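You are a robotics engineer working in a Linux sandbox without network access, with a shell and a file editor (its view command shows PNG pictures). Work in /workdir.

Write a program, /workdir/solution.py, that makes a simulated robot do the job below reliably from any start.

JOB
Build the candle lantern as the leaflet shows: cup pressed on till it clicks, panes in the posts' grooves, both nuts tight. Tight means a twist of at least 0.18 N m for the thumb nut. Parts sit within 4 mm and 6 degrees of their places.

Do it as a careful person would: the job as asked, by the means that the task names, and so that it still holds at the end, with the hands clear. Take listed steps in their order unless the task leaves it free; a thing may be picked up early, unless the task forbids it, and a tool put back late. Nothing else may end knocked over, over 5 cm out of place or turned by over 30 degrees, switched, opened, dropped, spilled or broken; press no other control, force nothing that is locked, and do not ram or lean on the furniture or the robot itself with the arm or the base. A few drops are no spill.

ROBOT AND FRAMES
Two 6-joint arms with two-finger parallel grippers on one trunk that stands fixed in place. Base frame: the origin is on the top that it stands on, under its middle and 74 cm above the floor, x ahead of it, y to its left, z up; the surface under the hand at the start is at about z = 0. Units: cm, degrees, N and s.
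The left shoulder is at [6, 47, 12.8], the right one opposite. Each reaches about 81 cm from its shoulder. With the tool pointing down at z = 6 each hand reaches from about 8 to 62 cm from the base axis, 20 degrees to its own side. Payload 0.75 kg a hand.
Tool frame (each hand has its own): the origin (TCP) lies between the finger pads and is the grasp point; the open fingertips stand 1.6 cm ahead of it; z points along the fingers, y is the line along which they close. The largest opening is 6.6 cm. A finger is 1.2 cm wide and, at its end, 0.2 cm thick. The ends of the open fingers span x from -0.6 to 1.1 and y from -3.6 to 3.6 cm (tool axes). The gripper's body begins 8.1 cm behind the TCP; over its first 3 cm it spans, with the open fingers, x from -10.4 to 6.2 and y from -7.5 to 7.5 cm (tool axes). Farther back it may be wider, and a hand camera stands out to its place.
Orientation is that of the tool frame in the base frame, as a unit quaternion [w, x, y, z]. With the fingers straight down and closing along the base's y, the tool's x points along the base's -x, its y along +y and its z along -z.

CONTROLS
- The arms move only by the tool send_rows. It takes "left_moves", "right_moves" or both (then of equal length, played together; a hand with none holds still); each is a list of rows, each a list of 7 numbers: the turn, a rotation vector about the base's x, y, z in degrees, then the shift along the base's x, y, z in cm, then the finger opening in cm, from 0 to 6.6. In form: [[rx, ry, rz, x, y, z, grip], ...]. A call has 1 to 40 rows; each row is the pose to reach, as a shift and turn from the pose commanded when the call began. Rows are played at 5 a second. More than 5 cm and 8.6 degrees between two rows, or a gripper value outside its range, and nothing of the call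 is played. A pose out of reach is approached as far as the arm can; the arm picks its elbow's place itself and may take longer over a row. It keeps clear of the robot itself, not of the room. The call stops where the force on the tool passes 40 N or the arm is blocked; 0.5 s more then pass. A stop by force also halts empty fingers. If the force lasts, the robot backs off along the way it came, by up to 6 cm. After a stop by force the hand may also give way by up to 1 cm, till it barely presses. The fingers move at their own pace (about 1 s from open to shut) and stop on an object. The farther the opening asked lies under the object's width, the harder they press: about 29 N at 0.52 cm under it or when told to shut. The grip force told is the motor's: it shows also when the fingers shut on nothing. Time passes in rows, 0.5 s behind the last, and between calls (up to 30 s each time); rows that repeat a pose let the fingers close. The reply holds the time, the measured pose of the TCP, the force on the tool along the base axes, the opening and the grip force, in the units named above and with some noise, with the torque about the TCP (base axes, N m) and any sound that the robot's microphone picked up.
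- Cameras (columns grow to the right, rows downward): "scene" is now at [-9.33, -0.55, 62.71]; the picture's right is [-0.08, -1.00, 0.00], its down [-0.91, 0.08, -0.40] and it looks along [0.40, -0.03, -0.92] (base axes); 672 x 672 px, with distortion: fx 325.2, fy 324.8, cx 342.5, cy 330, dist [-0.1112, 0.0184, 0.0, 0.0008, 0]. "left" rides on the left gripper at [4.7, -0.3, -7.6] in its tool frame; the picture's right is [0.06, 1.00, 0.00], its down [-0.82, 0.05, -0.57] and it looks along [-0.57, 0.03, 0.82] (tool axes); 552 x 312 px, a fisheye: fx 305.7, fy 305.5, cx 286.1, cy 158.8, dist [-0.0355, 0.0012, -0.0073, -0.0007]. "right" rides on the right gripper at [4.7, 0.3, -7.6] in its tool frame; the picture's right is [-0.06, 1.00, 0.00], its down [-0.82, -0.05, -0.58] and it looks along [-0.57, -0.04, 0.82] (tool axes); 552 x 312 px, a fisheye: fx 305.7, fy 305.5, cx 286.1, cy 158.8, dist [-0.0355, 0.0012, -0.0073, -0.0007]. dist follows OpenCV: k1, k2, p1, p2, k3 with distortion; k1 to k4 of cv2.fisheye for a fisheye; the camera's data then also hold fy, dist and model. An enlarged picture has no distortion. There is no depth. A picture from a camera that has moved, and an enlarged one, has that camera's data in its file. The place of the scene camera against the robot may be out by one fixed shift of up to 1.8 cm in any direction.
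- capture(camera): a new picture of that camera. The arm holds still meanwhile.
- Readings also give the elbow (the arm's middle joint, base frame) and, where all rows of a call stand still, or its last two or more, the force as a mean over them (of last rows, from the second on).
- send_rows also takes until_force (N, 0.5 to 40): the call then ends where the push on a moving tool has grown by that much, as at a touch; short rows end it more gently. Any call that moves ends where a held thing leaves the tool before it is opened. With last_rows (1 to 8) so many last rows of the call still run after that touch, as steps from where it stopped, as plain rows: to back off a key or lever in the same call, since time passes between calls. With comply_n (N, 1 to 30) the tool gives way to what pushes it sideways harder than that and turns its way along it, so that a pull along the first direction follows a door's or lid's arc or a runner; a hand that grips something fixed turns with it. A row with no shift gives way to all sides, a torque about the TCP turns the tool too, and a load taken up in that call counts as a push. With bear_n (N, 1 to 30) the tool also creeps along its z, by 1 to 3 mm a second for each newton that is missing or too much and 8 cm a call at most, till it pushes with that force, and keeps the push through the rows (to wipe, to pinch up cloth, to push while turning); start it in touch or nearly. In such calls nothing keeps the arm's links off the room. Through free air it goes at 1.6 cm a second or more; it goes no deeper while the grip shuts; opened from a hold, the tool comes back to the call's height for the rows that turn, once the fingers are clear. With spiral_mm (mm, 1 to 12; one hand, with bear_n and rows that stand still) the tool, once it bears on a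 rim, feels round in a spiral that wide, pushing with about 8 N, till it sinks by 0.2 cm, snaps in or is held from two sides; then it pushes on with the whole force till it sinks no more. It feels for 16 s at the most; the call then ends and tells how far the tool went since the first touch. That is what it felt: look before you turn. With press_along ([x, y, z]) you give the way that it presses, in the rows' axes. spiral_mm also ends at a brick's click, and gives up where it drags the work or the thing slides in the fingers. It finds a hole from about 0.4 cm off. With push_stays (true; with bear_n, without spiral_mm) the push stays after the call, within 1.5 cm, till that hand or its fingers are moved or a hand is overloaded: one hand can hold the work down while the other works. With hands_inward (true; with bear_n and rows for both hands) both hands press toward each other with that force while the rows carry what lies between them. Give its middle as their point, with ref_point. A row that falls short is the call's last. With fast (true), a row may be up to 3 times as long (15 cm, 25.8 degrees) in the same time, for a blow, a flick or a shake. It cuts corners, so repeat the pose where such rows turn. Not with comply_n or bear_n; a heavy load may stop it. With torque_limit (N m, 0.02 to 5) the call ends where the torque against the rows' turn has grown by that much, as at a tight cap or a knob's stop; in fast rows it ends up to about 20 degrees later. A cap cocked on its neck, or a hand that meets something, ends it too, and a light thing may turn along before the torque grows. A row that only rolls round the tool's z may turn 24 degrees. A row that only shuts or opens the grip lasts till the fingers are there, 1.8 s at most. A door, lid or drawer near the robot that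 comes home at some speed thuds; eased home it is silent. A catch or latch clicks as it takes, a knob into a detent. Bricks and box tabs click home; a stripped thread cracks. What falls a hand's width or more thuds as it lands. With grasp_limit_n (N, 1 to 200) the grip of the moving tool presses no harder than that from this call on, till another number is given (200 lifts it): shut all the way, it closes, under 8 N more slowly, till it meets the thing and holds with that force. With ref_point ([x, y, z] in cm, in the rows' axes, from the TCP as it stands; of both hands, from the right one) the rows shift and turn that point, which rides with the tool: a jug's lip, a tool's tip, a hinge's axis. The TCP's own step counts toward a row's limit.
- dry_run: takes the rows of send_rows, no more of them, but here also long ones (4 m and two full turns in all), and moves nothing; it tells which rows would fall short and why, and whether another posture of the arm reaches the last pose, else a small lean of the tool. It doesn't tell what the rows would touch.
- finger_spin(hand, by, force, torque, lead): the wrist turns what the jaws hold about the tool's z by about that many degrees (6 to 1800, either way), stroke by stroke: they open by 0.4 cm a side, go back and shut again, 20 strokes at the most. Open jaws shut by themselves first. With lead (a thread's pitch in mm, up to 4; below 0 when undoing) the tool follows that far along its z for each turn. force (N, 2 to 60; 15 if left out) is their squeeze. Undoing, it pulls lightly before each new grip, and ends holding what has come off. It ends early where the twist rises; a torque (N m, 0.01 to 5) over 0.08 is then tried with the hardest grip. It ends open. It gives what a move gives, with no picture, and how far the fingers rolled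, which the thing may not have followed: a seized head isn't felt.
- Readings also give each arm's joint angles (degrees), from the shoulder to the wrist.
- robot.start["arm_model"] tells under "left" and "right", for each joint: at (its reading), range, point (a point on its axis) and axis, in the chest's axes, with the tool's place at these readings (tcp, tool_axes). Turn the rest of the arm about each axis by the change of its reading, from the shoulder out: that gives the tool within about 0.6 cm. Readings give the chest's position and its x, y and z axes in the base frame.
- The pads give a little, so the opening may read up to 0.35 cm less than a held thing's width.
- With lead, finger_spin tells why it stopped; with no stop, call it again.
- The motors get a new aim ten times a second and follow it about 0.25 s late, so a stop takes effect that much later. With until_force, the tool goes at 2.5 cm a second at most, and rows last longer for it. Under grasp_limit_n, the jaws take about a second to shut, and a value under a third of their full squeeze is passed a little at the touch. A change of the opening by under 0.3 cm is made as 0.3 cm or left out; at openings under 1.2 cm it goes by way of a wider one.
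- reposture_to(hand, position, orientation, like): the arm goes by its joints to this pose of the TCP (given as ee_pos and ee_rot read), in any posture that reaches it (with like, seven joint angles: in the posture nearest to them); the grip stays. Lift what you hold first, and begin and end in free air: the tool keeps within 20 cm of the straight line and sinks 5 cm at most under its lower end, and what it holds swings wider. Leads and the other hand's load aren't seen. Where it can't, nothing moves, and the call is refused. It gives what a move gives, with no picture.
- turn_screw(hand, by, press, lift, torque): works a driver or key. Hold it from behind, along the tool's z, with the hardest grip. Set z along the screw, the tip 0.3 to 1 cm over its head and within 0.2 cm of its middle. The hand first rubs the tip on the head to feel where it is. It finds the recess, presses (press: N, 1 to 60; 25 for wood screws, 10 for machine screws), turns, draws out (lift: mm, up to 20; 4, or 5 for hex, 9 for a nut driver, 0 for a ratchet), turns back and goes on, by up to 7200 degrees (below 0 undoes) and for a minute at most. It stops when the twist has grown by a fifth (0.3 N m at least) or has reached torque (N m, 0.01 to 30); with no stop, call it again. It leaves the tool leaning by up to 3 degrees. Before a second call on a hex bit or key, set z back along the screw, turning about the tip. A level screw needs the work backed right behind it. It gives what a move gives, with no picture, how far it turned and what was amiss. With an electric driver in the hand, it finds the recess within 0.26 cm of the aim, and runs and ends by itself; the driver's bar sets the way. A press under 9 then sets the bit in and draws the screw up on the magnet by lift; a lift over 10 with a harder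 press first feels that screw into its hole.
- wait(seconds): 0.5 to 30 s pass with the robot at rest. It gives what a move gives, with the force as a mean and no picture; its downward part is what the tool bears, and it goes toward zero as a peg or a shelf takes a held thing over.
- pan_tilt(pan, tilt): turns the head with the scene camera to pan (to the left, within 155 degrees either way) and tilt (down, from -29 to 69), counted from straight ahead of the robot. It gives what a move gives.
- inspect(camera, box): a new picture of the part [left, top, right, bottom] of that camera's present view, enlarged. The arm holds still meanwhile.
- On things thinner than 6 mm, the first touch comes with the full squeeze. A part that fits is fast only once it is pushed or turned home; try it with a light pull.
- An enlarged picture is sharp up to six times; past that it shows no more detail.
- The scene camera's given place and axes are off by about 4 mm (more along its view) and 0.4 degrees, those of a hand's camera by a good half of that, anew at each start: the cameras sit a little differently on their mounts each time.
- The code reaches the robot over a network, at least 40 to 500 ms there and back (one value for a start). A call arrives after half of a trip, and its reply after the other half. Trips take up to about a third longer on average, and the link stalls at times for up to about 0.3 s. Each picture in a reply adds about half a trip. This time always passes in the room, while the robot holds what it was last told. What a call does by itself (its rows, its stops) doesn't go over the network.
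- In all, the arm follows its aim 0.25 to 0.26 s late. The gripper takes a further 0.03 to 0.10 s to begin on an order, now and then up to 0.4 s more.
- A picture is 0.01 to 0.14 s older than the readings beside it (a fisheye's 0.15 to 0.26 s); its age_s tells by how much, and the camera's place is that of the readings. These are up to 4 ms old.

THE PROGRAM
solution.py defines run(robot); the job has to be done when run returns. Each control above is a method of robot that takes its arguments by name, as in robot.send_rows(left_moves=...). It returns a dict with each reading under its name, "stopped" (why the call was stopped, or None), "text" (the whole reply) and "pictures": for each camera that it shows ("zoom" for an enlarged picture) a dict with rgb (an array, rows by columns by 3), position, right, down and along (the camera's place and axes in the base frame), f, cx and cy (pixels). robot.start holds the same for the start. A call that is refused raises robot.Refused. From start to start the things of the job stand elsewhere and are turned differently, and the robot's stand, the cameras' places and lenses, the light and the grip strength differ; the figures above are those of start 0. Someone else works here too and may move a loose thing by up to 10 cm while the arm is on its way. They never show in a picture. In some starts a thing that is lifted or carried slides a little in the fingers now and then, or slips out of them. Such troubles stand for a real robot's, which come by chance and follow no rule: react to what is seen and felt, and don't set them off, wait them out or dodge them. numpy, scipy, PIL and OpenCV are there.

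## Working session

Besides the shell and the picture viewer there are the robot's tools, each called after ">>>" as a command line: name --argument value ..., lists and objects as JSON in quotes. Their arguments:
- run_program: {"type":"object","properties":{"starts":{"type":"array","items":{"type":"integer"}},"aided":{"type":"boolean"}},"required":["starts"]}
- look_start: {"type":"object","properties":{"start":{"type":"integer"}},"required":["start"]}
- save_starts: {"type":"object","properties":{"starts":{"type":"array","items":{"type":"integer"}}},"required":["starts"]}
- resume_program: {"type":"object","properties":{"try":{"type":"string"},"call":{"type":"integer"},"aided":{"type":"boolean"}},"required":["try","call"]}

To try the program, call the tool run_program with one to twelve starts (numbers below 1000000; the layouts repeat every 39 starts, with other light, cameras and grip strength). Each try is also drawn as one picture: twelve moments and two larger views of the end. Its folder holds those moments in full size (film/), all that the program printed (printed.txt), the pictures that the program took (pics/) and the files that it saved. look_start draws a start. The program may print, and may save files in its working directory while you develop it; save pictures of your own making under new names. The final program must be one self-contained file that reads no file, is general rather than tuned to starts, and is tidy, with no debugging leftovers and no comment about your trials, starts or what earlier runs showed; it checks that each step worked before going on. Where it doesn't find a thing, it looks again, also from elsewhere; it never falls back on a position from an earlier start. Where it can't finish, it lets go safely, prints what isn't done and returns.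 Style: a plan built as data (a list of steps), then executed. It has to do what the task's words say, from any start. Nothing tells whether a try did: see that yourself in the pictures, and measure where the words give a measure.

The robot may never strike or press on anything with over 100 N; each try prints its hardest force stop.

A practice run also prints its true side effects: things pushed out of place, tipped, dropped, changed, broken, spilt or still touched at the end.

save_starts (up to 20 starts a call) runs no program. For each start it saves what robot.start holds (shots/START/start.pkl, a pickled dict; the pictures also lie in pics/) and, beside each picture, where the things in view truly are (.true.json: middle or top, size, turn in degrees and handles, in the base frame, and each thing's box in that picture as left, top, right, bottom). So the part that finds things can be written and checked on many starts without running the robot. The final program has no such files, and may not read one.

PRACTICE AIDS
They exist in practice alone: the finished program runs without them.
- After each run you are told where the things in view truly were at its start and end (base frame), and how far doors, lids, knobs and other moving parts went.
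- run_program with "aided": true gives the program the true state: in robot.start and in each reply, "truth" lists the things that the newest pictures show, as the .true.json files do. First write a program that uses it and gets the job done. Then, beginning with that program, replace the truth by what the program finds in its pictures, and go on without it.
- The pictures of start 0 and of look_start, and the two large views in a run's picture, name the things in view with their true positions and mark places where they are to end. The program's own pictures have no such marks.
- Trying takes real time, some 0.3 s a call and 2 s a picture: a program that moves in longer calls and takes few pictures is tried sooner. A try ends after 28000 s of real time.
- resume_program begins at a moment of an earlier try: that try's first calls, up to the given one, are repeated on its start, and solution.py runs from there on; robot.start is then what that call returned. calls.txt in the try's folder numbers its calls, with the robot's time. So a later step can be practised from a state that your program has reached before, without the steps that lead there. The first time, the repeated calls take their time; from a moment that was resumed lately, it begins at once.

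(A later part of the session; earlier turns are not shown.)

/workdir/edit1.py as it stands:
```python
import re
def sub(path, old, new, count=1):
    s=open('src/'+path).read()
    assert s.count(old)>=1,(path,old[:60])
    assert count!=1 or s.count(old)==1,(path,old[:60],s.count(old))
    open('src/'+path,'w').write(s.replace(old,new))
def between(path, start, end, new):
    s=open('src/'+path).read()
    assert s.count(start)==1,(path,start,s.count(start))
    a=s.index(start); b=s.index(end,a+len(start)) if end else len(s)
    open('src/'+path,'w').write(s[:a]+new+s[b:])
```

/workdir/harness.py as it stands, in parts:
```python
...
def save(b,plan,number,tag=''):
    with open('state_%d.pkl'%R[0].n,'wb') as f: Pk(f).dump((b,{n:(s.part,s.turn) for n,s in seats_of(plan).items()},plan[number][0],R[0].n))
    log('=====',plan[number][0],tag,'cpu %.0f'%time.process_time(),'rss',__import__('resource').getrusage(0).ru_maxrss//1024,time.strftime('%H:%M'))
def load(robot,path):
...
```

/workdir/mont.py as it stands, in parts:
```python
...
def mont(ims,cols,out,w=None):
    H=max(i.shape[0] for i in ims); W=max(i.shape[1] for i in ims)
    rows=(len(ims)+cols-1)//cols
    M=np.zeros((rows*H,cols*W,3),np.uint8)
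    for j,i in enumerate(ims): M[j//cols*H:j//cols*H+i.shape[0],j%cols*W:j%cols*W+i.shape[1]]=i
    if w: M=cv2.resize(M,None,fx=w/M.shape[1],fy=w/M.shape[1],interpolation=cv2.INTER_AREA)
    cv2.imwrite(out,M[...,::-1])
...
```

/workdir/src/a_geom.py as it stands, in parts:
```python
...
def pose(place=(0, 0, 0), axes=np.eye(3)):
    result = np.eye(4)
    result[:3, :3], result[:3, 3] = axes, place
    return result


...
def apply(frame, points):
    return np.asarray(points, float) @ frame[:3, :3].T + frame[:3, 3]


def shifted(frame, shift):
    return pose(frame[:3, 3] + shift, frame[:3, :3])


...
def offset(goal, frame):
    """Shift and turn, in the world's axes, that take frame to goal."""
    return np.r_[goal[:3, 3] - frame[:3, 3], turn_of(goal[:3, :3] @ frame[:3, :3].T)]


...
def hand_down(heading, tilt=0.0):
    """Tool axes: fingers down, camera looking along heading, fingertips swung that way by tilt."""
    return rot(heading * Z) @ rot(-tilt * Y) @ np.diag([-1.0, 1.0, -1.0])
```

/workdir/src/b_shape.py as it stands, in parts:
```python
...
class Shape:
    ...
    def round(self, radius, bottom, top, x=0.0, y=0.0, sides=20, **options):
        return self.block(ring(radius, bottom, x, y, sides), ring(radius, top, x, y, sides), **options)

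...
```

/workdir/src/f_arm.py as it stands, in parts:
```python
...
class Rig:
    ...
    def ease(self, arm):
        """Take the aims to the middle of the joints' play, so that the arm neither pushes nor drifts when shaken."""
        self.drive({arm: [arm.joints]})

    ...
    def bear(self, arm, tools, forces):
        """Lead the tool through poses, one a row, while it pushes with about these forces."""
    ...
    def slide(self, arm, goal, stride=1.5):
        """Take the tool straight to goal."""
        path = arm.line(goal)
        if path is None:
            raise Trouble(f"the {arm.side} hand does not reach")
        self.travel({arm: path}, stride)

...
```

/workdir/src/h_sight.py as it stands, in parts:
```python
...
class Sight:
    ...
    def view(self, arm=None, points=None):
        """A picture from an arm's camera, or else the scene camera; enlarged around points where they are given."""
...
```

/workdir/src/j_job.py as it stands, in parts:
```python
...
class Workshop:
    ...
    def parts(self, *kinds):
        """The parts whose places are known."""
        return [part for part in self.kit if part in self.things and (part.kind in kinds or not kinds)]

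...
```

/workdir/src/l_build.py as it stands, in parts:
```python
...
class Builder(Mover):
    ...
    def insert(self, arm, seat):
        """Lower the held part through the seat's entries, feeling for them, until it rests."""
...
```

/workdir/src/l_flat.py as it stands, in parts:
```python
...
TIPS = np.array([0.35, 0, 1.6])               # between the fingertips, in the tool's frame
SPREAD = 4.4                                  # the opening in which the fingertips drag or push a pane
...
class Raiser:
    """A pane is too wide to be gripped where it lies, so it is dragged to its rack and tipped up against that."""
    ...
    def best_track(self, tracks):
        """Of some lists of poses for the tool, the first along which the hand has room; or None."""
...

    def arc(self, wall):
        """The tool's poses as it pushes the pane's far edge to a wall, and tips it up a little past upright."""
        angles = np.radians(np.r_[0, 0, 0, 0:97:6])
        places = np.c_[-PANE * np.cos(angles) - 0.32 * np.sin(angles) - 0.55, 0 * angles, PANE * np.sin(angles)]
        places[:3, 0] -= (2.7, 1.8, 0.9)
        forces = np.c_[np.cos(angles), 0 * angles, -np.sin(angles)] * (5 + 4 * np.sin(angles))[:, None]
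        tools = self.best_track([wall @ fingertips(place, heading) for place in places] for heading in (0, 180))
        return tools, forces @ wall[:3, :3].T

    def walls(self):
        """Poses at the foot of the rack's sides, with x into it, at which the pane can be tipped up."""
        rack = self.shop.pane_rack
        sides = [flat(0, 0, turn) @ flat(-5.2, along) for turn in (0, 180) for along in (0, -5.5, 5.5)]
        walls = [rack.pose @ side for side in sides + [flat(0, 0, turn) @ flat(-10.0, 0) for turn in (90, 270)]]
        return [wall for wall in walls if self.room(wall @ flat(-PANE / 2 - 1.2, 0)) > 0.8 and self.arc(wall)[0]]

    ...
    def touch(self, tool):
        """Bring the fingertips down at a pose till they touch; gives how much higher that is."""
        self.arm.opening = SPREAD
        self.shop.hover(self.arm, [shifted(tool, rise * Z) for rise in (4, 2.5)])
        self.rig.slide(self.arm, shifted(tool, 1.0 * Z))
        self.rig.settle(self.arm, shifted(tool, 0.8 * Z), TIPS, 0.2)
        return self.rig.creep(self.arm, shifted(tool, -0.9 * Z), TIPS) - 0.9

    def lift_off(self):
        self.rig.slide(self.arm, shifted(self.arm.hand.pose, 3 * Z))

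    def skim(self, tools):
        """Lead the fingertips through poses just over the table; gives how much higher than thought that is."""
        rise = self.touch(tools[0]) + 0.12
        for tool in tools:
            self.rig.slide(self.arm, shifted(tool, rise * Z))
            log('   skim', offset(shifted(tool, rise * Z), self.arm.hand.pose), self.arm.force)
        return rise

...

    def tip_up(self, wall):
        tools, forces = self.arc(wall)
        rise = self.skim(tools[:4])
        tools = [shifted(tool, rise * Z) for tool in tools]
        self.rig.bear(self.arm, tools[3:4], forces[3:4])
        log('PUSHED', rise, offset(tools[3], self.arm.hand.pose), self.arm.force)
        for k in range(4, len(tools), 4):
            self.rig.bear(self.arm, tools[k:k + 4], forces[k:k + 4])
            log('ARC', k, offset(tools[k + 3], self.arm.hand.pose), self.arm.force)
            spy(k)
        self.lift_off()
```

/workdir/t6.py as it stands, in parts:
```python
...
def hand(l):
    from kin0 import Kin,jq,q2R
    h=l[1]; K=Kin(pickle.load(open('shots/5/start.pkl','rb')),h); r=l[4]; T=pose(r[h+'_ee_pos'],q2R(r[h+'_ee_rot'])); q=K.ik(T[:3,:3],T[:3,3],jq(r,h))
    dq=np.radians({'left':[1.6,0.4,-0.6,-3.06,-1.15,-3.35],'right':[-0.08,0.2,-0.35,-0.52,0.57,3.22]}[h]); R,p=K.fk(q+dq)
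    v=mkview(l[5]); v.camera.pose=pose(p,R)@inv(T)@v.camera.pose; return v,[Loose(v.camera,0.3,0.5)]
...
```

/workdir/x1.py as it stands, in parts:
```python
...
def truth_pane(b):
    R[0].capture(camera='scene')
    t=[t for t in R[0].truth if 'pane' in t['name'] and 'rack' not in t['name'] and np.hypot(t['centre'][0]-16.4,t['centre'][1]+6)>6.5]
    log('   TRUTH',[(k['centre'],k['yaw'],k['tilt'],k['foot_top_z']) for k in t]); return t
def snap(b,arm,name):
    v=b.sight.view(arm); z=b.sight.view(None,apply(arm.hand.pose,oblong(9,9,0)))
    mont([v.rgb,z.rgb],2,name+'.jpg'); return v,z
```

View /workdir/runs/047_start123/v45_1_18.jpg

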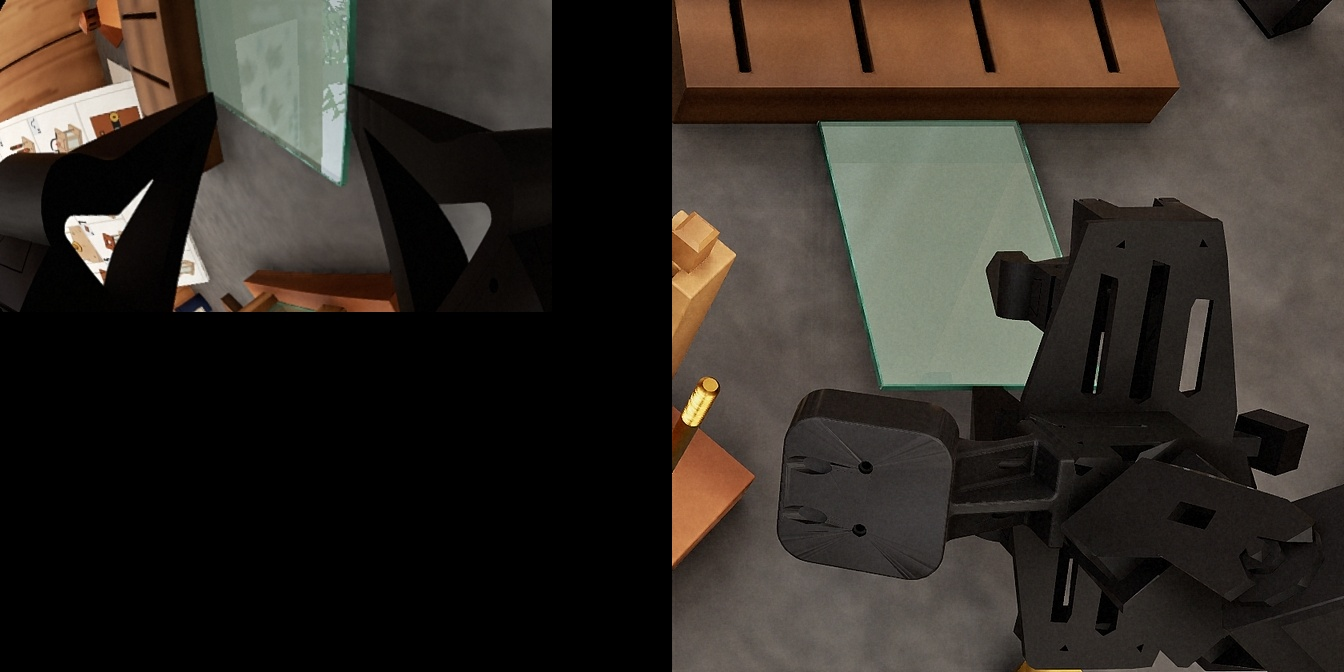

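```bash
cd /workdir; cat > solution.py <<'EOF'
import sys; sys.path.insert(0,'/workdir')
def run(robot):
    import x1 as X, dev, time
    from x1 import np,log,flat,rot,pose,Z,Y,shifted,apply,hand_down,offset,PANE
    b,plan,k=X.load(robot,'047_start123/state_778.pkl'); arm=b.right; rig=b.rig
    part=[p for p in b.parts(X.GLASS) if p.parent is None][0]
    r=X.Raiser(b,part); wall=b.wall; s=1; th=45
    def tool(place,s,th): return wall@pose(place,rot(-th*Y)@hand_down(90*s))@pose((-0.35,-s*(2.2+0.2),-1.6))
    z=b.sight.view(arm,apply(arm.hand.pose,np.array([(0.35,2.3,1.6),(0.35,1.3,1.6)]))); X.mont([z.rgb],1,'tip.jpg')
    for d,h in ((0,2.5),(0.4,2.5),(0.8,2.5),(1.4,2.8),(2.2,3.2),(3,3.6)):
        t=tool((-np.sqrt(PANE**2-h*h)-0.3+d,0,h),s,th)
        rig.bear(arm,[t],[wall[:3,:3]@np.array([4.0,0,0])]); log('  lift',d,h,offset(t,arm.hand.pose),arm.force)
        tr=X.truth_pane(b)
    X.snap(b,arm,'under')
EOF
```

```text
(no output)
```

>>> resume_program --try "047_start123" --call 778 --aided true

```text
start 123: the program crashed; ended at 1158 s after 10 calls; force stops 1, the hardest at 48 N; side effects: none; picture: runs/048_start123/film.png
truly, at the start (base frame, cm): lantern base middle [27.8, -1.3, 9.5], turned -66.0 degrees; beeswax candle middle [-0.2, -20.8, 3.5], turned -116.0 degrees; corner post middle [37.5, 35.4, 8.5], turned -90.0 degrees; glass pane middle [35.5, -19.4, 7.0], turned 0.0 degrees; corner post middle [37.5, 29.8, 8.5], turned 0.0 degrees; glass pane middle [35.5, -24.4, 7.0], turned 0.0 degrees; corner post middle [37.5, 24.2, 8.5], turned -90.0 degrees; glass pane middle [35.5, -29.6, 7.0], turned 0.0 degrees; corner post middle [37.5, 18.6, 8.5], turned 180.0 degrees; glass pane middle [35.5, -34.4, 7.0],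 turned 0.0 degrees; top frame middle [12.9, 28.6, 0.8], turned -163.0 degrees; copper hood middle [9.3, -9.0, 2.8], turned 21.0 degrees; strap handle middle [27.0, -42.6, 3.8], turned 156.0 degrees; candle cup middle [10.5, 9.7, 1.7], turned -143.0 degrees; thumb nut middle [6.3, -27.2, 0.8], turned 90.0 degrees; thumb nut middle [21.7, -28.0, 0.8], turned 59.0 degrees
truly, at the end (base frame, cm): lantern base middle [16.3, -6.0, 9.5], turned -136.0 degrees; beeswax candle middle [16.3, -5.9, 7.1], turned 139.0 degrees; corner post middle [9.5, -5.9, 8.7], turned -48.0 degrees; glass pane middle [19.8, -9.4, 8.7], turned 44.0 degrees; corner post middle [16.2, -12.7, 8.7], turned 44.0 degrees; glass pane middle [13.0, -2.5, 8.7], turned 44.0 degrees; corner post middle [23.1, -6.1, 8.7], turned 134.0 degrees; glass pane middle [19.8, -2.7, 8.7], turned 134.0 degrees; corner post middle [16.4, 0.8, 8.7], turned -136.0 degrees; glass pane middle [23.8, -27.1, 0.2], turned 90.0 degrees; top frame middle [12.9, 28.6, 0.8], turned -163.0 degrees; copper hood middle [50.2, -29.9, 2.8], turned -70.0 degrees; strap handle middle [30.2, -45.9, 3.8], turned -159.0 degrees; candle cup middle [16.3, -6.0, 3.9], turned 127.0 degrees; thumb nut middle [6.3, -27.2, 0.8], turned 90.0 degrees; thumb nut middle [46.4, -46.0, 0.8], turned -4.0 degrees
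Traceback (most recent call last):
  File "solution.py", line 12, in run
    rig.bear(arm,[t],[wall[:3,:3]@np.array([4.0,0,0])]); log('  lift',d,h,offset(t,arm.hand.pose),arm.force)
    ~~~~~~~~^^^^^^^^^^^^^^^^^^^^^^^^^^^^^^^^^^^^^^^^^^^
  File "/workdir/src/f_arm.py", line 166, in bear
    raise Trouble("a push was cut short")
dev.Trouble: a push was cut short
```

```bash
cd /workdir; cat runs/048_start123/log.txt; ls runs/048_start123
```

```text
[780 1153s]   lift 0 2.5 [-0.14 -0.12 -0.14  0.19  0.69 -0.77] [-9.9 -1.9 -5.5]
[781 1153s]    TRUTH [([24.0, -27.2, 1.4], 90.0, 79, [0.0, 2.9])]
[782 1154s]   lift 0.4 2.5 [ 0.27 -0.11 -0.05  0.06  0.3  -0.84] [-17.4   3.4  -0.7]
[783 1154s]    TRUTH [([24.0, -27.2, 1.4], 90.0, 79, [0.0, 2.8])]
[784 1156s]   lift 0.8 2.5 [ 0.66 -0.17  0.05  0.28 -0.06 -1.36] [-23.4  -4.    0.9]
[785 1156s]    TRUTH [([23.9, -27.1, 1.3], 90.0, 80, [0.0, 2.7])]
[786 1157s]   lift 1.4 2.8 [ 1.28 -0.37  0.25  0.06 -0.85 -2.57] [-33.6 -10.4   3.4]
[787 1157s]    TRUTH [([23.9, -27.0, 1.4], 89.0, 79, [0.0, 2.7])]
[788 1158s] STOPPED stopped in row 2 (right hand): the force on the tool passed its limit at 48 N (the readings are from after the stop); the commanded pose is now the measured one
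[788 1158s] EXTRA ['stops so far: 1, the hardest at 48 N', 'stopped in row 2 (right hand): the force on the tool passed its limit at 48 N (the readings are from after the stop); the commanded pose is now the measured one'] ["right joints allow a turn about the tool's z of", 'stops so far', 'stopped in row 2 (right hand)']
calls.txt
film
film.png
log.txt
pics
printed.txt
raw.txt
solution.py
tip.jpg
truth.txt
```

```bash
cd /workdir; cat > e1.py <<'EOF'
from edit1 import *
between('l_flat.py','    def arc(self, wall):','    def walls(self):','''    def arc(self, wall):
        """The tool's poses and forces as one fingertip pushes the pane to a wall and tips it a little past upright."""
        angles = np.r_[0, 0, 0, 0, 0.5, 1, 2, 3, 5:96:3]
        sin, cos = np.sin(np.radians(angles)), np.cos(np.radians(angles))
        places = np.c_[-PANE * cos - 0.15 * sin, 0 * sin, PANE * sin + 0.13 * cos]
        places[:3, 0] -= (2.7, 1.8, 0.9)
        tracks = ([wall @ pose(place, rot((angle / 95 * (tilt + 12) - tilt) * Y) @ hand_down(90 * side))
                   @ pose(-TIPS - side * SPREAD / 2 * Y) for place, angle in zip(places, angles)]
                  for tilt in (45, 35, 25) for side in (1, -1))
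        return self.best_track(tracks), 7 * np.c_[cos, 0 * sin, -sin] @ wall[:3, :3].T

''')
between('l_flat.py','    def tip_up(self, wall):',None,'''    def tip_up(self, wall):
        tools, forces = self.arc(wall)
        rise = self.skim(tools[:4], 0.03)
        tools = [shifted(tool, rise * Z) for tool in tools]
        for leg in (slice(3, 4), slice(4, 12), slice(12, 20), slice(20, 30), slice(30, None)):
            self.rig.bear(self.arm, tools[leg], forces[leg])
            log('ARC', leg, offset(tools[leg][-1], self.arm.hand.pose), self.arm.force)
            spy(leg.start)
        self.rig.ease(self.arm)
        self.lift_off()
''')
sub('l_flat.py','def skim(self, tools):','def skim(self, tools, height=0.12):')
sub('l_flat.py','self.touch(tools[0]) + 0.12','self.touch(tools[0]) + height')
EOF
python e1.py; cat > solution.py <<'EOF'
import sys; sys.path.insert(0,'/workdir')
def run(robot):
    import x1 as X, dev, time
    from x1 import np,log,flat,rot,pose,Z,shifted,apply
    b,plan,k=X.load(robot,'046_start123/state_748.pkl'); arm=b.right; rig=b.rig
    part=[p for p in b.parts(X.GLASS) if p.parent is None][0]
    dev.spy=lambda k:(X.truth_pane(b))
    r=X.Raiser(b,part)
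    try: r.tip_up(b.wall)
    except X.Trouble as e: log(e)
    dev.spy(99); X.snap(b,arm,'end')
    X.save(b,plan,k)
EOF
```

```text
(no output)
```

>>> resume_program --try "046_start123" --call 748 --aided true

```text
start 123: the program ran to its end; ended at 1149 s after 19 calls; force stops 1, the hardest at 40 N; side effects: none; picture: runs/049_start123/film.png
truly, at the start (base frame, cm): lantern base middle [27.8, -1.3, 9.5], turned -66.0 degrees; beeswax candle middle [-0.2, -20.8, 3.5], turned -116.0 degrees; corner post middle [37.5, 35.4, 8.5], turned -90.0 degrees; glass pane middle [35.5, -19.4, 7.0], turned 0.0 degrees; corner post middle [37.5, 29.8, 8.5], turned 0.0 degrees; glass pane middle [35.5, -24.4, 7.0], turned 0.0 degrees; corner post middle [37.5, 24.2, 8.5], turned -90.0 degrees; glass pane middle [35.5, -29.6, 7.0], turned 0.0 degrees; corner post middle [37.5, 18.6, 8.5], turned 180.0 degrees; glass pane middle [35.5, -34.4, 7.0], turned 0.0 degrees; top frame middle [12.9, 28.6, 0.8], turned -163.0 degrees; copper hood middle [9.3, -9.0, 2.8], turned 21.0 degrees; strap handle middle [27.0, -42.6, 3.8], turned 156.0 degrees; candle cup middle [10.5, 9.7, 1.7], turned -143.0 degrees; thumb nut middle [6.3, -27.2, 0.8], turned 90.0 degrees; thumb nut middle [21.7, -28.0, 0.8], turned 59.0 degrees
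truly, at the end (base frame, cm): lantern base middle [16.3, -6.0, 9.5], turned -136.0 degrees; beeswax candle middle [16.3, -5.9, 7.1], turned 139.0 degrees; corner post middle [9.5, -5.9, 8.7], turned -48.0 degrees; glass pane middle [19.8, -9.4, 8.7], turned 44.0 degrees; corner post middle [16.2, -12.7, 8.7], turned 44.0 degrees; glass pane middle [13.0, -2.5, 8.7], turned 44.0 degrees; corner post middle [23.1, -6.1, 8.7], turned 134.0 degrees; glass pane middle [19.8, -2.7, 8.7], turned 134.0 degrees; corner post middle [16.4, 0.8, 8.7], turned -136.0 degrees; glass pane middle [23.7, -27.2, 0.2], turned 90.0 degrees; top frame middle [12.9, 28.6, 0.8], turned -163.0 degrees; copper hood middle [50.2, -29.9, 2.8], turned -70.0 degrees; strap handle middle [30.2, -45.9, 3.8], turned -159.0 degrees; candle cup middle [16.3, -6.0, 3.9], turned 127.0 degrees; thumb nut middle [6.3, -27.2, 0.8], turned 90.0 degrees; thumb nut middle [46.4, -46.0, 0.8], turned -4.0 degrees
```

```bash
cd /workdir; cat runs/049_start123/log.txt; ls runs/049_start123
```

```text
[756 1138s]    skim [-0.02 -0.01 -0.04  0.19 -0.07 -0.28] [-3.2  4.2 -4.7]
[757 1140s]    skim [ 0.04 -0.1  -0.07 -0.1  -0.01 -0.14] [-2.3  5.8 -3.5]
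[758 1141s]    skim [-0.01 -0.01 -0.04 -0.28 -0.11 -0.28] [-2.7  5.1 -1.3]
[759 1142s]    skim [ 0.19 -0.06 -0.01  0.2  -0.2  -0.76] [-7.  -0.2 11.7]
[760 1144s] ARC slice(3, 4, None) [ 0.05 -0.47 -0.1  -0.52  0.87 -1.33] [-21.9  -5.6   9.7]
[761 1144s]    TRUTH [([23.9, -27.2, 0.2], 90.0, 90, [0.0, 0.3])]
[762 1146s] ARC slice(4, 12, None) [-0.01 -0.38 -0.29 -0.71  1.58 -1.49] [-20.3  -0.2   0.3]
[763 1146s]    TRUTH [([24.0, -27.2, 1.7], 90.0, 76, [0.0, 3.5])]
[764 1148s] STOPPED stopped in row 7 (right hand): the force on the tool passed its limit at 40 N (the readings are from after the stop); the commanded pose is now the measured one
[764 1148s] EXTRA ['stops so far: 1, the hardest at 40 N', 'stopped in row 7 (right hand): the force on the tool passed its limit at 40 N (the readings are from after the stop); the commanded pose is now the measured one'] ["right joints allow a turn about the tool's z of", 'stops so far', 'stopped in row 7 (right hand)']
[764 1148s] a push was cut short
[765 1148s]    TRUTH [([23.7, -27.2, 0.2], 90.0, 90, [0.0, 0.4])]
[767 1148s] ===== slide pane 4 in  cpu 1 rss 121 13:09
calls.txt
end.jpg
film
film.png
log.txt
pics
printed.txt
raw.txt
solution.py
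state_767.pkl
truth.txt
```

```bash
cd /workdir; cat > e1.py <<'EOF'
from edit1 import *
between('l_flat.py','    def tip_up(self, wall):',None,'''    def tip_up(self, wall):
        tools, inward = self.arc(wall)
        shift = self.skim(tools[:3], 0.03) * Z
        tip = TIPS + np.sign(tools[0][:3, 1] @ -Z) * SPREAD / 2 * Y
        spare = 0.15
        for first, last in pairwise((3, 4, 6, 8, *range(10, len(tools), 3), len(tools))):
            track = [shifted(tools[k], shift - spare * inward[k]) for k in range(first, last)]
            self.rig.bear(self.arm, track, 4.5 * inward[first:last])
            miss = apply(track[-1], tip) - apply(self.arm.hand.pose, tip)
            spare = np.clip(spare + 0.7 * miss @ inward[last - 1], -0.3, 0.8)
            log('ARC', last, miss, 'radial %.2f spare %.2f' % (miss @ inward[last - 1], spare), self.arm.force, (self.arm.force @ inward[last - 1]).round())
            spy(first)
        self.rig.ease(self.arm)
        self.lift_off()
''')
sub('l_flat.py','7 * np.c_[cos','np.c_[cos')
EOF
python e1.py
```

```text
(no output)
```

>>> resume_program --try "046_start123" --call 748 --aided true

```text
start 123: the program ran to its end; ended at 1167 s after 43 calls; force stops 0; side effects: none; picture: runs/050_start123/film.png
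truly, at the start (base frame, cm): lantern base middle [27.8, -1.3, 9.5], turned -66.0 degrees; beeswax candle middle [-0.2, -20.8, 3.5], turned -116.0 degrees; corner post middle [37.5, 35.4, 8.5], turned -90.0 degrees; glass pane middle [35.5, -19.4, 7.0], turned 0.0 degrees; corner post middle [37.5, 29.8, 8.5], turned 0.0 degrees; glass pane middle [35.5, -24.4, 7.0], turned 0.0 degrees; corner post middle [37.5, 24.2, 8.5], turned -90.0 degrees; glass pane middle [35.5, -29.6, 7.0], turned 0.0 degrees; corner post middle [37.5, 18.6, 8.5], turned 180.0 degrees; glass pane middle [35.5, -34.4, 7.0], turned 0.0 degrees; top frame middle [12.9, 28.6, 0.8], turned -163.0 degrees; copper hood middle [9.3, -9.0, 2.8], turned 21.0 degrees; strap handle middle [27.0, -42.6, 3.8], turned 156.0 degrees; candle cup middle [10.5, 9.7, 1.7], turned -143.0 degrees; thumb nut middle [6.3, -27.2, 0.8], turned 90.0 degrees; thumb nut middle [21.7, -28.0, 0.8], turned 59.0 degrees
truly, at the end (base frame, cm): lantern base middle [16.3, -6.0, 9.5], turned -136.0 degrees; beeswax candle middle [16.3, -5.9, 7.1], turned 139.0 degrees; corner post middle [9.5, -5.9, 8.7], turned -48.0 degrees; glass pane middle [19.8, -9.4, 8.7], turned 44.0 degrees; corner post middle [16.2, -12.7, 8.7], turned 44.0 degrees; glass pane middle [13.0, -2.5, 8.7], turned 44.0 degrees; corner post middle [23.1, -6.1, 8.7], turned 134.0 degrees; glass pane middle [19.8, -2.7, 8.7], turned 134.0 degrees; corner post middle [16.4, 0.8, 8.7], turned -136.0 degrees; glass pane middle [23.8, -27.2, 0.2], turned 90.0 degrees; top frame middle [12.9, 28.6, 0.8], turned -163.0 degrees; copper hood middle [50.2, -29.9, 2.8], turned -70.0 degrees; strap handle middle [30.2, -45.9, 3.8], turned -159.0 degrees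; candle cup middle [16.3, -6.0, 3.9], turned 127.0 degrees; thumb nut middle [6.3, -27.2, 0.8], turned 90.0 degrees; thumb nut middle [46.4, -46.0, 0.8], turned -4.0 degrees
```

```bash
cd /workdir; cat runs/050_start123/log.txt
```

```text
[756 1139s]    skim [ 0.02  0.   -0.02  0.08  0.01  0.2 ] [-0.8  0.2 -4.1]
[757 1140s]    skim [ 0.01 -0.05 -0.05 -0.12  0.02 -0.14] [-2.5  6.  -3.8]
[758 1141s]    skim [-0.03 -0.   -0.02 -0.    0.06 -0.07] [-2.8  6.1 -2.1]
[759 1142s] ARC 4 [-0.18 -0.01 -0.19] radial -0.18 spare 0.02 [-14.9   1.5   3.2] -15.0
[760 1142s]    TRUTH [([23.9, -27.2, 0.2], 90.0, 90, [0.0, 0.3])]
[761 1144s] ARC 6 [-0.79  0.19 -0.22] radial -0.79 spare -0.30 [ 0.  -0.3 -4.8] 0.0
[762 1144s]    TRUTH [([23.8, -27.2, 0.2], 90.0, 90, [0.0, 0.3])]
[763 1145s] ARC 8 [-0.91  0.22 -0.26] radial -0.89 spare -0.30 [-1.3  2.3 -5. ] -1.0
[764 1145s]    TRUTH [([23.8, -27.2, 0.2], 90.0, 90, [0.0, 0.3])]
[765 1147s] ARC 10 [-1.04  0.24 -0.31] radial -0.99 spare -0.30 [-1.5 -0.1 -5.7] -1.0
[766 1147s]    TRUTH [([23.8, -27.2, 0.2], 90.0, 90, [0.0, 0.3])]
[767 1148s] ARC 13 [-1.18  0.23 -0.33] radial -1.03 spare -0.30 [-1.5  2.2 -5.5] 0.0
[768 1148s]    TRUTH [([23.8, -27.2, 0.2], 90.0, 90, [0.0, 0.3])]
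[769 1150s] ARC 16 [-1.36  0.4  -0.2 ] radial -1.13 spare -0.30 [ 0.2  1.8 -4.6] 2.0
[770 1150s]    TRUTH [([23.8, -27.2, 0.2], 90.0, 90, [0.0, 0.3])]
[771 1152s] ARC 19 [-1.41  0.34 -0.19] radial -1.05 spare -0.30 [ 0.6  2.4 -6.4] 4.0
[772 1152s]    TRUTH [([23.8, -27.2, 0.2], 90.0, 90, [0.0, 0.3])]
[773 1154s] ARC 22 [-1.45  0.5   0.08] radial -1.10 spare -0.30 [-2.7 -4.9 -2.8] -0.0
[774 1154s]    TRUTH [([23.8, -27.2, 0.2], 90.0, 90, [0.0, 0.3])]
[775 1155s] ARC 25 [-1.44  0.61  0.3 ] radial -1.11 spare -0.30 [-4.8 -5.2 -1.9] -1.0
[776 1155s]    TRUTH [([23.8, -27.2, 0.2], 90.0, 90, [0.0, 0.3])]
[777 1157s] ARC 28 [-1.37  0.66  0.52] radial -1.10 spare -0.30 [-4.3 -4.4 -2.2] -0.0
[778 1157s]    TRUTH [([23.8, -27.2, 0.2], 90.0, 90, [0.0, 0.3])]
[779 1159s] ARC 31 [-1.27  0.77  0.63] radial -1.01 spare -0.30 [-4.6 -4.2 -1.6] 0.0
[780 1159s]    TRUTH [([23.8, -27.2, 0.2], 90.0, 90, [0.0, 0.3])]
[781 1160s] ARC 34 [-1.14  0.77  0.89] radial -1.07 spare -0.30 [-5.9 -3.6 -2.7] 2.0
[782 1160s]    TRUTH [([23.8, -27.2, 0.2], 90.0, 90, [0.0, 0.3])]
[783 1162s] ARC 37 [-0.95  0.69  1.03] radial -1.05 spare -0.30 [-5.7 -3.5 -2.2] 2.0
[784 1162s]    TRUTH [([23.8, -27.2, 0.2], 90.0, 90, [0.0, 0.3])]
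[785 1163s] ARC 39 [-0.85  0.7   1.13] radial -1.05 spare -0.30 [-7.  -4.2 -1.6] 2.0
[786 1163s]    TRUTH [([23.8, -27.2, 0.2], 90.0, 90, [0.0, 0.3])]
[789 1167s]    TRUTH [([23.8, -27.2, 0.2], 90.0, 90, [0.0, 0.3])]
[791 1167s] ===== slide pane 4 in  cpu 1 rss 121 13:11
```

```bash
cd /workdir; cat > e1.py <<'EOF'
from edit1 import *
between('l_flat.py','    def tip_up(self, wall):',None,'''    def tip_up(self, wall):
        rig, arm, (tools, inward) = self.rig, self.arm, self.arc(wall)
        rise = self.skim(tools[:3], 0.03)
        for force in (-3 * Z, 4.5 * inward[3] - 3 * Z):
            rig.bear(arm, [shifted(tools[3], rise * Z - 0.15 * inward[3])], [force])
            log('DOWN', offset(tools[3], arm.hand.pose), arm.force)
        tip, spare = TIPS + np.sign(tools[0][:3, 1] @ -Z) * SPREAD / 2 * Y, 0.15
        for first, last in pairwise((4, 6, 8, *range(10, len(tools), 3), len(tools))):
            track = [shifted(tools[k], rise * Z - spare * inward[k]) for k in range(first, last)]
            rig.bear(arm, track, 4.5 * inward[first:last] - 1.5 * (first == 4) * Z)
            miss = apply(track[-1], tip) - apply(arm.hand.pose, tip)
            spare += 0.7 * miss @ inward[last - 1]
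            log('ARC', last, miss, 'radial %.2f spare %.2f' % (miss @ inward[last - 1], spare), self.arm.force, (self.arm.force @ inward[last - 1]).round())
            spy(first)
            if spare < -0.7:
                break
        rig.ease(arm)
        self.lift_off()
''')
EOF
python e1.py
```

```text
(no output)
```

>>> resume_program --try "046_start123" --call 748 --aided true

```text
start 123: the program ran to its end; ended at 1151 s after 23 calls; force stops 0; side effects: none; picture: runs/051_start123/film.png
truly, at the start (base frame, cm): lantern base middle [27.8, -1.3, 9.5], turned -66.0 degrees; beeswax candle middle [-0.2, -20.8, 3.5], turned -116.0 degrees; corner post middle [37.5, 35.4, 8.5], turned -90.0 degrees; glass pane middle [35.5, -19.4, 7.0], turned 0.0 degrees; corner post middle [37.5, 29.8, 8.5], turned 0.0 degrees; glass pane middle [35.5, -24.4, 7.0], turned 0.0 degrees; corner post middle [37.5, 24.2, 8.5], turned -90.0 degrees; glass pane middle [35.5, -29.6, 7.0], turned 0.0 degrees; corner post middle [37.5, 18.6, 8.5], turned 180.0 degrees; glass pane middle [35.5, -34.4, 7.0], turned 0.0 degrees; top frame middle [12.9, 28.6, 0.8], turned -163.0 degrees; copper hood middle [9.3, -9.0, 2.8], turned 21.0 degrees; strap handle middle [27.0, -42.6, 3.8], turned 156.0 degrees; candle cup middle [10.5, 9.7, 1.7], turned -143.0 degrees; thumb nut middle [6.3, -27.2, 0.8], turned 90.0 degrees; thumb nut middle [21.7, -28.0, 0.8], turned 59.0 degrees
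truly, at the end (base frame, cm): lantern base middle [16.3, -6.0, 9.5], turned -136.0 degrees; beeswax candle middle [16.3, -5.9, 7.1], turned 139.0 degrees; corner post middle [9.5, -5.9, 8.7], turned -48.0 degrees; glass pane middle [19.8, -9.4, 8.7], turned 44.0 degrees; corner post middle [16.2, -12.7, 8.7], turned 44.0 degrees; glass pane middle [13.0, -2.5, 8.7], turned 44.0 degrees; corner post middle [23.1, -6.1, 8.7], turned 134.0 degrees; glass pane middle [19.8, -2.7, 8.7], turned 134.0 degrees; corner post middle [16.4, 0.8, 8.7], turned -136.0 degrees; glass pane middle [23.8, -27.2, 0.2], turned 90.0 degrees; top frame middle [12.9, 28.6, 0.8], turned -163.0 degrees; copper hood middle [50.2, -29.9, 2.8], turned -70.0 degrees; strap handle middle [30.2, -45.9, 3.8], turned -159.0 degrees; candle cup middle [16.3, -6.0, 3.9], turned 127.0 degrees; thumb nut middle [6.3, -27.2, 0.8], turned 90.0 degrees; thumb nut middle [46.4, -46.0, 0.8], turned -4.0 degrees
```

```bash
cd /workdir; cat runs/051_start123/log.txt
```

```text
[756 1138s]    skim [ 0.05 -0.06 -0.04 -0.05  0.12 -0.11] [-4.5  3.7 -2.6]
[757 1140s]    skim [-0.07 -0.01 -0.05 -0.19 -0.09  0.27] [-2.7  4.5 -1.3]
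[758 1141s]    skim [ 0.03 -0.04 -0.03 -0.16 -0.06 -0.42] [-2.3  2.7  2. ]
[759 1142s] DOWN [ 0.16  0.14  0.15  0.12 -0.34  0.49] [-0.9 -0.7 18.6]
[760 1143s] DOWN [ 0.11 -0.02  0.09  0.21  0.21 -0.25] [-9.5 -2.3 14.1]
[761 1145s] ARC 6 [-0.18  0.12  0.  ] radial -0.18 spare 0.02 [-8.7  0.1 -4.4] -9.0
[762 1145s]    TRUTH [([23.9, -27.2, 0.2], 90.0, 90, [0.0, 0.3])]
[763 1146s] ARC 8 [-0.93  0.28 -0.15] radial -0.92 spare -0.62 [-0.8  1.2 -6.2] -0.0
[764 1146s]    TRUTH [([23.8, -27.2, 0.2], 90.0, 90, [0.0, 0.3])]
[765 1148s] ARC 10 [-1.05  0.19 -0.27] radial -1.00 spare -1.32 [-1.   0.8 -4.9] -0.0
[766 1148s]    TRUTH [([23.8, -27.2, 0.2], 90.0, 90, [0.0, 0.3])]
[769 1151s]    TRUTH [([23.8, -27.2, 0.2], 90.0, 90, [0.0, 0.3])]
[771 1151s] ===== slide pane 4 in  cpu 1 rss 120 13:13
```

View /workdir/runs/048_start123/tip.jpg

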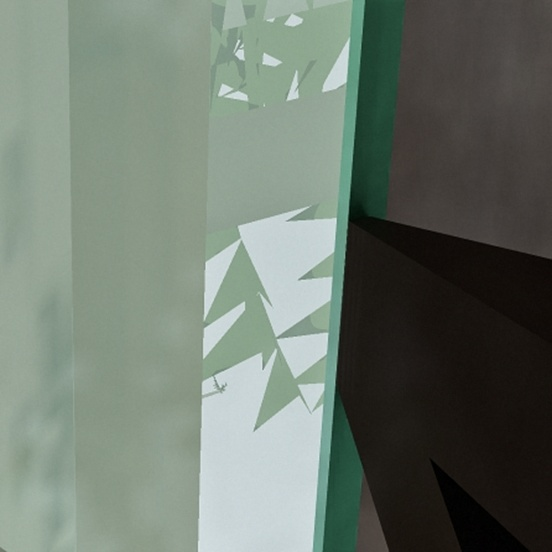

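```bash
cd /workdir; cat > solution.py <<'EOF'
import sys; sys.path.insert(0,'/workdir')
def run(robot):
    import x1 as X, dev, time
    from x1 import np,log,flat,rot,pose,Z,Y,shifted,apply,hand_down,offset,PANE,cv2
    b,plan,k=X.load(robot,'046_start123/state_748.pkl'); arm=b.right; rig=b.rig
    part=[p for p in b.parts(X.GLASS) if p.parent is None][0]
    r=X.Raiser(b,part); wall=b.wall; s=1; ims=[]
    def tool(place,th): return wall@pose(place,rot(-th*Y)@hand_down(90*s))@pose((-0.35,-s*2.2,-1.6))
    def zoom():
        z=b.sight.view(arm,apply(arm.hand.pose,np.array([(0.35,2.3,1.6),(0.35,2.1,1.6)]))); ims.append(cv2.resize(z.rgb[126:426,226:426],(160,240)))
    for th,F,down in ((45,4,1.5),(45,6,2),(30,4,1.5),(20,6,2)):
        tools=r.best_track([[tool((-PANE-d,0,0.2*np.sin(np.radians(th))),th) for d in (2.7,1.8,0.9,0.15)]])
        log('variant',th,F,down,tools is not None)
        if tools is None: continue
        rise=r.touch(tools[0]); log('rise',rise)
        for t in tools: rig.slide(arm,shifted(t,rise*Z))
        log('  skim',offset(shifted(t,rise*Z),arm.hand.pose),arm.force); zoom()
        for h,f,d in ((0,F/2,down/2),(0,F,down),(0.1,F,down),(0.2,F,down),(0.3,F,down),(0.5,F,down),(0.8,F,down)):
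            t=shifted(tools[-1],(rise+h)*Z)
            rig.bear(arm,[t],[wall[:3,:3]@np.array([f,0,-d])]); o=offset(t,arm.hand.pose); f=arm.force
            zoom(); tr=X.truth_pane(b); log('  lift',h,o,f)
        r.lift_off()
    X.mont(ims,8,'tips.jpg')
EOF
```

```text
(no output)
```

>>> resume_program --try "046_start123" --call 748 --aided true

```text
start 123: the program crashed; ended at 1167 s after 43 calls; force stops 1, the hardest at 40 N; side effects: none; picture: runs/052_start123/film.png
truly, at the start (base frame, cm): lantern base middle [27.8, -1.3, 9.5], turned -66.0 degrees; beeswax candle middle [-0.2, -20.8, 3.5], turned -116.0 degrees; corner post middle [37.5, 35.4, 8.5], turned -90.0 degrees; glass pane middle [35.5, -19.4, 7.0], turned 0.0 degrees; corner post middle [37.5, 29.8, 8.5], turned 0.0 degrees; glass pane middle [35.5, -24.4, 7.0], turned 0.0 degrees; corner post middle [37.5, 24.2, 8.5], turned -90.0 degrees; glass pane middle [35.5, -29.6, 7.0], turned 0.0 degrees; corner post middle [37.5, 18.6, 8.5], turned 180.0 degrees; glass pane middle [35.5, -34.4, 7.0], turned 0.0 degrees; top frame middle [12.9, 28.6, 0.8], turned -163.0 degrees; copper hood middle [9.3, -9.0, 2.8], turned 21.0 degrees; strap handle middle [27.0, -42.6, 3.8], turned 156.0 degrees; candle cup middle [10.5, 9.7, 1.7], turned -143.0 degrees; thumb nut middle [6.3, -27.2, 0.8], turned 90.0 degrees; thumb nut middle [21.7, -28.0, 0.8], turned 59.0 degrees
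truly, at the end (base frame, cm): lantern base middle [16.3, -6.0, 9.5], turned -136.0 degrees; beeswax candle middle [16.3, -5.9, 7.1], turned 139.0 degrees; corner post middle [9.5, -5.9, 8.7], turned -48.0 degrees; glass pane middle [19.8, -9.4, 8.7], turned 44.0 degrees; corner post middle [16.2, -12.7, 8.7], turned 44.0 degrees; glass pane middle [13.0, -2.5, 8.7], turned 44.0 degrees; corner post middle [23.1, -6.1, 8.7], turned 134.0 degrees; glass pane middle [19.8, -2.7, 8.7], turned 134.0 degrees; corner post middle [16.4, 0.8, 8.7], turned -136.0 degrees; glass pane middle [23.9, -27.2, 0.2], turned 90.0 degrees; top frame middle [12.9, 28.6, 0.8], turned -163.0 degrees; copper hood middle [50.2, -29.9, 2.8], turned -70.0 degrees; strap handle middle [30.2, -45.9, 3.8], turned -159.0 degrees; candle cup middle [16.3, -6.0, 3.9], turned 127.0 degrees; thumb nut middle [6.3, -27.2, 0.8], turned 90.0 degrees; thumb nut middle [46.4, -46.0, 0.8], turned -4.0 degrees
Traceback (most recent call last):
  File "solution.py", line 16, in run
    for t in tools: rig.slide(arm,shifted(t,rise*Z))
                    ~~~~~~~~~^^^^^^^^^^^^^^^^^^^^^^^
  File "/workdir/src/f_arm.py", line 173, in slide
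    self.travel({arm: path}, stride)
    ~~~~~~~~~~~^^^^^^^^^^^^^^^^^^^^^
  File "/workdir/src/f_arm.py", line 136, in travel
    raise Trouble("a move was cut short")
dev.Trouble: a move was cut short
```

```bash
cd /workdir; cat runs/052_start123/log.txt | sed 's/\[[0-9]* [0-9]*s\]//' | awk '/TRUTH/{t=$NF; next}{print $0, t; t=""}'
```

```text
 variant 45 4 1.5 True 
 rise -0.12178106814312828 
   skim [-0.01 -0.02 -0.05 -0.    0.06 -0.51] [-3.2  4.1 -0.4] 
   lift 0 [-0.03 -0.09 -0.04 -0.08  0.1  -0.11] [-2.7 -5.4  8.3] 0.3])]
   lift 0 [-0.05 -0.08 -0.06  0.01  0.21 -0.15] [-6.4  3.8  3.1] 0.3])]
   lift 0.1 [-0.06  0.07  0.03  0.54  0.22 -0.11] [-5.4  3.  -4.6] 0.3])]
   lift 0.2 [-0.09  0.07  0.07  0.17 -0.08  0.17] [-6.5  3.5 -4.7] 0.3])]
   lift 0.3 [-0.32  0.09 -0.05  0.01  0.05  0.38] [-2.4  1.8 -5.9] 0.3])]
   lift 0.5 [-0.52  0.18  0.02  0.24  0.17  0.64] [-1.3  1.5 -7. ] 0.3])]
   lift 0.8 [-0.53  0.27 -0.06  0.37  0.39  0.62] [ 0.3  1.  -7.2] 0.3])]
 variant 45 6 2 True 
 rise -0.12578571697467777 
 STOPPED stopped in row 4 (right hand): the force on the tool passed its limit at 40 N (the readings are from after the stop); the commanded pose is now the measured one 
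 EXTRA ['stops so far: 1, the hardest at 40 N', 'stopped in row 4 (right hand): the force on the tool passed its limit at 40 N (the readings are from after the stop); the commanded pose is now the measured one'] ["right joints allow a turn about the tool's z of", 'stops so far', 'stopped in row 4 (right hand)'] 
```

View /workdir/runs/052_start123/tips.jpg

```text
The path /workdir/runs/052_start123/tips.jpg does not exist. Please provide a valid path.
```

```bash
cd /workdir; cat > solution.py <<'EOF'
import sys; sys.path.insert(0,'/workdir')
def run(robot):
    import x1 as X, dev, time
    from x1 import np,log,flat,rot,pose,Z,Y,shifted,apply,hand_down,offset,PANE,cv2
    b,plan,k=X.load(robot,'046_start123/state_748.pkl'); arm=b.right; rig=b.rig
    part=[p for p in b.parts(X.GLASS) if p.parent is None][0]
    r=X.Raiser(b,part); wall=b.wall; s=1; ims=[]; w=wall[:3,0]
    def tool(place,th): return wall@pose(place,rot(-th*Y)@hand_down(90*s))@pose((-0.35,-s*2.2,-1.6))
    def zoom():
        z=b.sight.view(arm,apply(arm.hand.pose,np.array([(0.35,2.3,1.6),(0.35,2.1,1.6)]))); ims.append(cv2.resize(z.rgb[126:426,226:426],(160,240)))
    for th,F,down in ((30,4,1.5),(18,4,1.5),(45,4,1.5),(18,6,1.5)):
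      try:
        tools=r.best_track([[tool((-PANE-d,0,0.2*np.sin(np.radians(th))),th) for d in (2.7,1.8,0.9,0.2)]])
        log('variant',th,F,down,tools is not None)
        if tools is None: continue
        rise=r.touch(tools[0])+0.07; log('rise',rise)
        for t in tools: rig.slide(arm,shifted(t,rise*Z))
        log('  skim',offset(shifted(t,rise*Z),arm.hand.pose),arm.force); zoom()
        ahead=0.1; tip=(0.35,s*2.2,1.6)
        for h,f,d in ((0,F/2,down/2),(0,F,down),(0.1,F,down),(0.3,F,down),(0.8,F,down)):
            t=shifted(tools[-1],(rise+h)*Z+ahead*w)
            rig.bear(arm,[t],[wall[:3,:3]@np.array([f,0,-d])]); o=apply(t,tip)-apply(arm.hand.pose,tip); f=arm.force
            ahead+=0.1-o@w
            zoom(); tr=X.truth_pane(b); log('  lift',h,o,round(ahead,2),f)
      except X.Trouble as e: log(e)
      rig.ease(arm); r.lift_off()
    X.mont(ims,6,'tips.jpg')
EOF
```

```text
(no output)
```

>>> resume_program --try "046_start123" --call 748 --aided true

```text
start 123: the program crashed; ended at 1170 s after 41 calls; force stops 3, the hardest at 49 N; side effects: none; picture: runs/053_start123/film.png
truly, at the start (base frame, cm): lantern base middle [27.8, -1.3, 9.5], turned -66.0 degrees; beeswax candle middle [-0.2, -20.8, 3.5], turned -116.0 degrees; corner post middle [37.5, 35.4, 8.5], turned -90.0 degrees; glass pane middle [35.5, -19.4, 7.0], turned 0.0 degrees; corner post middle [37.5, 29.8, 8.5], turned 0.0 degrees; glass pane middle [35.5, -24.4, 7.0], turned 0.0 degrees; corner post middle [37.5, 24.2, 8.5], turned -90.0 degrees; glass pane middle [35.5, -29.6, 7.0], turned 0.0 degrees; corner post middle [37.5, 18.6, 8.5], turned 180.0 degrees; glass pane middle [35.5, -34.4, 7.0], turned 0.0 degrees; top frame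 middle [12.9, 28.6, 0.8], turned -163.0 degrees; copper hood middle [9.3, -9.0, 2.8], turned 21.0 degrees; strap handle middle [27.0, -42.6, 3.8], turned 156.0 degrees; candle cup middle [10.5, 9.7, 1.7], turned -143.0 degrees; thumb nut middle [6.3, -27.2, 0.8], turned 90.0 degrees; thumb nut middle [21.7, -28.0, 0.8], turned 59.0 degrees
truly, at the end (base frame, cm): lantern base middle [16.3, -6.0, 9.5], turned -136.0 degrees; beeswax candle middle [16.3, -5.9, 7.1], turned 139.0 degrees; corner post middle [9.5, -5.9, 8.7], turned -48.0 degrees; glass pane middle [19.8, -9.4, 8.7], turned 44.0 degrees; corner post middle [16.2, -12.7, 8.7], turned 44.0 degrees; glass pane middle [13.0, -2.5, 8.7], turned 44.0 degrees; corner post middle [23.1, -6.1, 8.7], turned 134.0 degrees; glass pane middle [19.8, -2.7, 8.7], turned 134.0 degrees; corner post middle [16.4, 0.8, 8.7], turned -136.0 degrees; glass pane middle [23.8, -27.2, 0.2], turned 90.0 degrees; top frame middle [12.9, 28.6, 0.8], turned -163.0 degrees; copper hood middle [50.2, -29.9, 2.8], turned -70.0 degrees; strap handle middle [30.2, -45.9, 3.8], turned -159.0 degrees; candle cup middle [16.3, -6.0, 3.9], turned 127.0 degrees; thumb nut middle [6.3, -27.2, 0.8], turned 90.0 degrees; thumb nut middle [46.4, -46.0, 0.8], turned -4.0 degrees
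Traceback (most recent call last):
  File "solution.py", line 26, in run
    rig.ease(arm); r.lift_off()
                   ~~~~~~~~~~^^
  File "/workdir/src/l_flat.py", line 131, in lift_off
    self.rig.slide(self.arm, shifted(self.arm.hand.pose, 3 * Z))
    ~~~~~~~~~~~~~~^^^^^^^^^^^^^^^^^^^^^^^^^^^^^^^^^^^^^^^^^^^^^^
  File "/workdir/src/f_arm.py", line 173, in slide
    self.travel({arm: path}, stride)
    ~~~~~~~~~~~^^^^^^^^^^^^^^^^^^^^^
  File "/workdir/src/f_arm.py", line 136, in travel
    raise Trouble("a move was cut short")
dev.Trouble: a move was cut short
```

```bash
cd /workdir; cat runs/053_start123/log.txt | sed 's/\[[0-9]* [0-9]*s\]//' | awk '/TRUTH/{t=$NF; next}{print $0, t; t=""}'
```

```text
 variant 30 4 1.5 True 
 rise -0.05119414484576973 
   skim [-0.1  -0.02  0.04  0.07  0.05  0.03] [-1.9 -4.3  7.3] 
   lift 0 [-0.04 -0.05  0.02] 0.24 [-4.1  6.5  1.6] 0.3])]
   lift 0 [0.07 0.02 0.01] 0.27 [-13.   -3.4   9.5] 0.3])]
   lift 0.1 [0.07 0.   0.06] 0.3 [-12.4   3.7  -4.6] 0.3])]
   lift 0.3 [-0.75  0.33 -0.06] 1.15 [-0.1  1.4 -4.5] 0.3])]
   lift 0.8 [-0.91  0.56 -0.04] 2.17 [ 0.5  0.2 -6.4] 0.3])]
 variant 18 4 1.5 True 
 rise -0.02871847057096283 
 STOPPED stopped in row 4 (right hand): the force on the tool passed its limit at 49 N (the readings are from after the stop); the commanded pose is now the measured one 
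 EXTRA ['stops so far: 1, the hardest at 49 N', 'stopped in row 4 (right hand): the force on the tool passed its limit at 49 N (the readings are from after the stop); the commanded pose is now the measured one'] ["right joints allow a turn about the tool's z of", 'stops so far', 'stopped in row 4 (right hand)'] 
 a move was cut short 
 STOPPED stopped in row 3 (right hand): the force on the tool passed its limit at 42 N (the readings are from after the stop); the commanded pose is now the measured one 
 EXTRA ['stops so far: 2, the hardest at 49 N', 'stopped in row 3 (right hand): the force on the tool passed its limit at 42 N (the readings are from after the stop); the commanded pose is now the measured one'] ["right joints allow a turn about the tool's z of", 'stops so far', 'stopped in row 3 (right hand)'] 
 STOPPED stopped in row 3 (right hand): the force on the tool passed its limit at 40 N (the readings are from after the stop); the commanded pose is now the measured one 
 EXTRA ['stops so far: 3, the hardest at 49 N', 'stopped in row 3 (right hand): the force on the tool passed its limit at 40 N (the readings are from after the stop); the commanded pose is now the measured one'] ["right joints allow a turn about the tool's z of", 'stops so far', 'stopped in row 3 (right hand)'] 
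```

View /workdir/runs/053_start123/tips.jpg

```text
The path /workdir/runs/053_start123/tips.jpg does not exist. Please provide a valid path.
```

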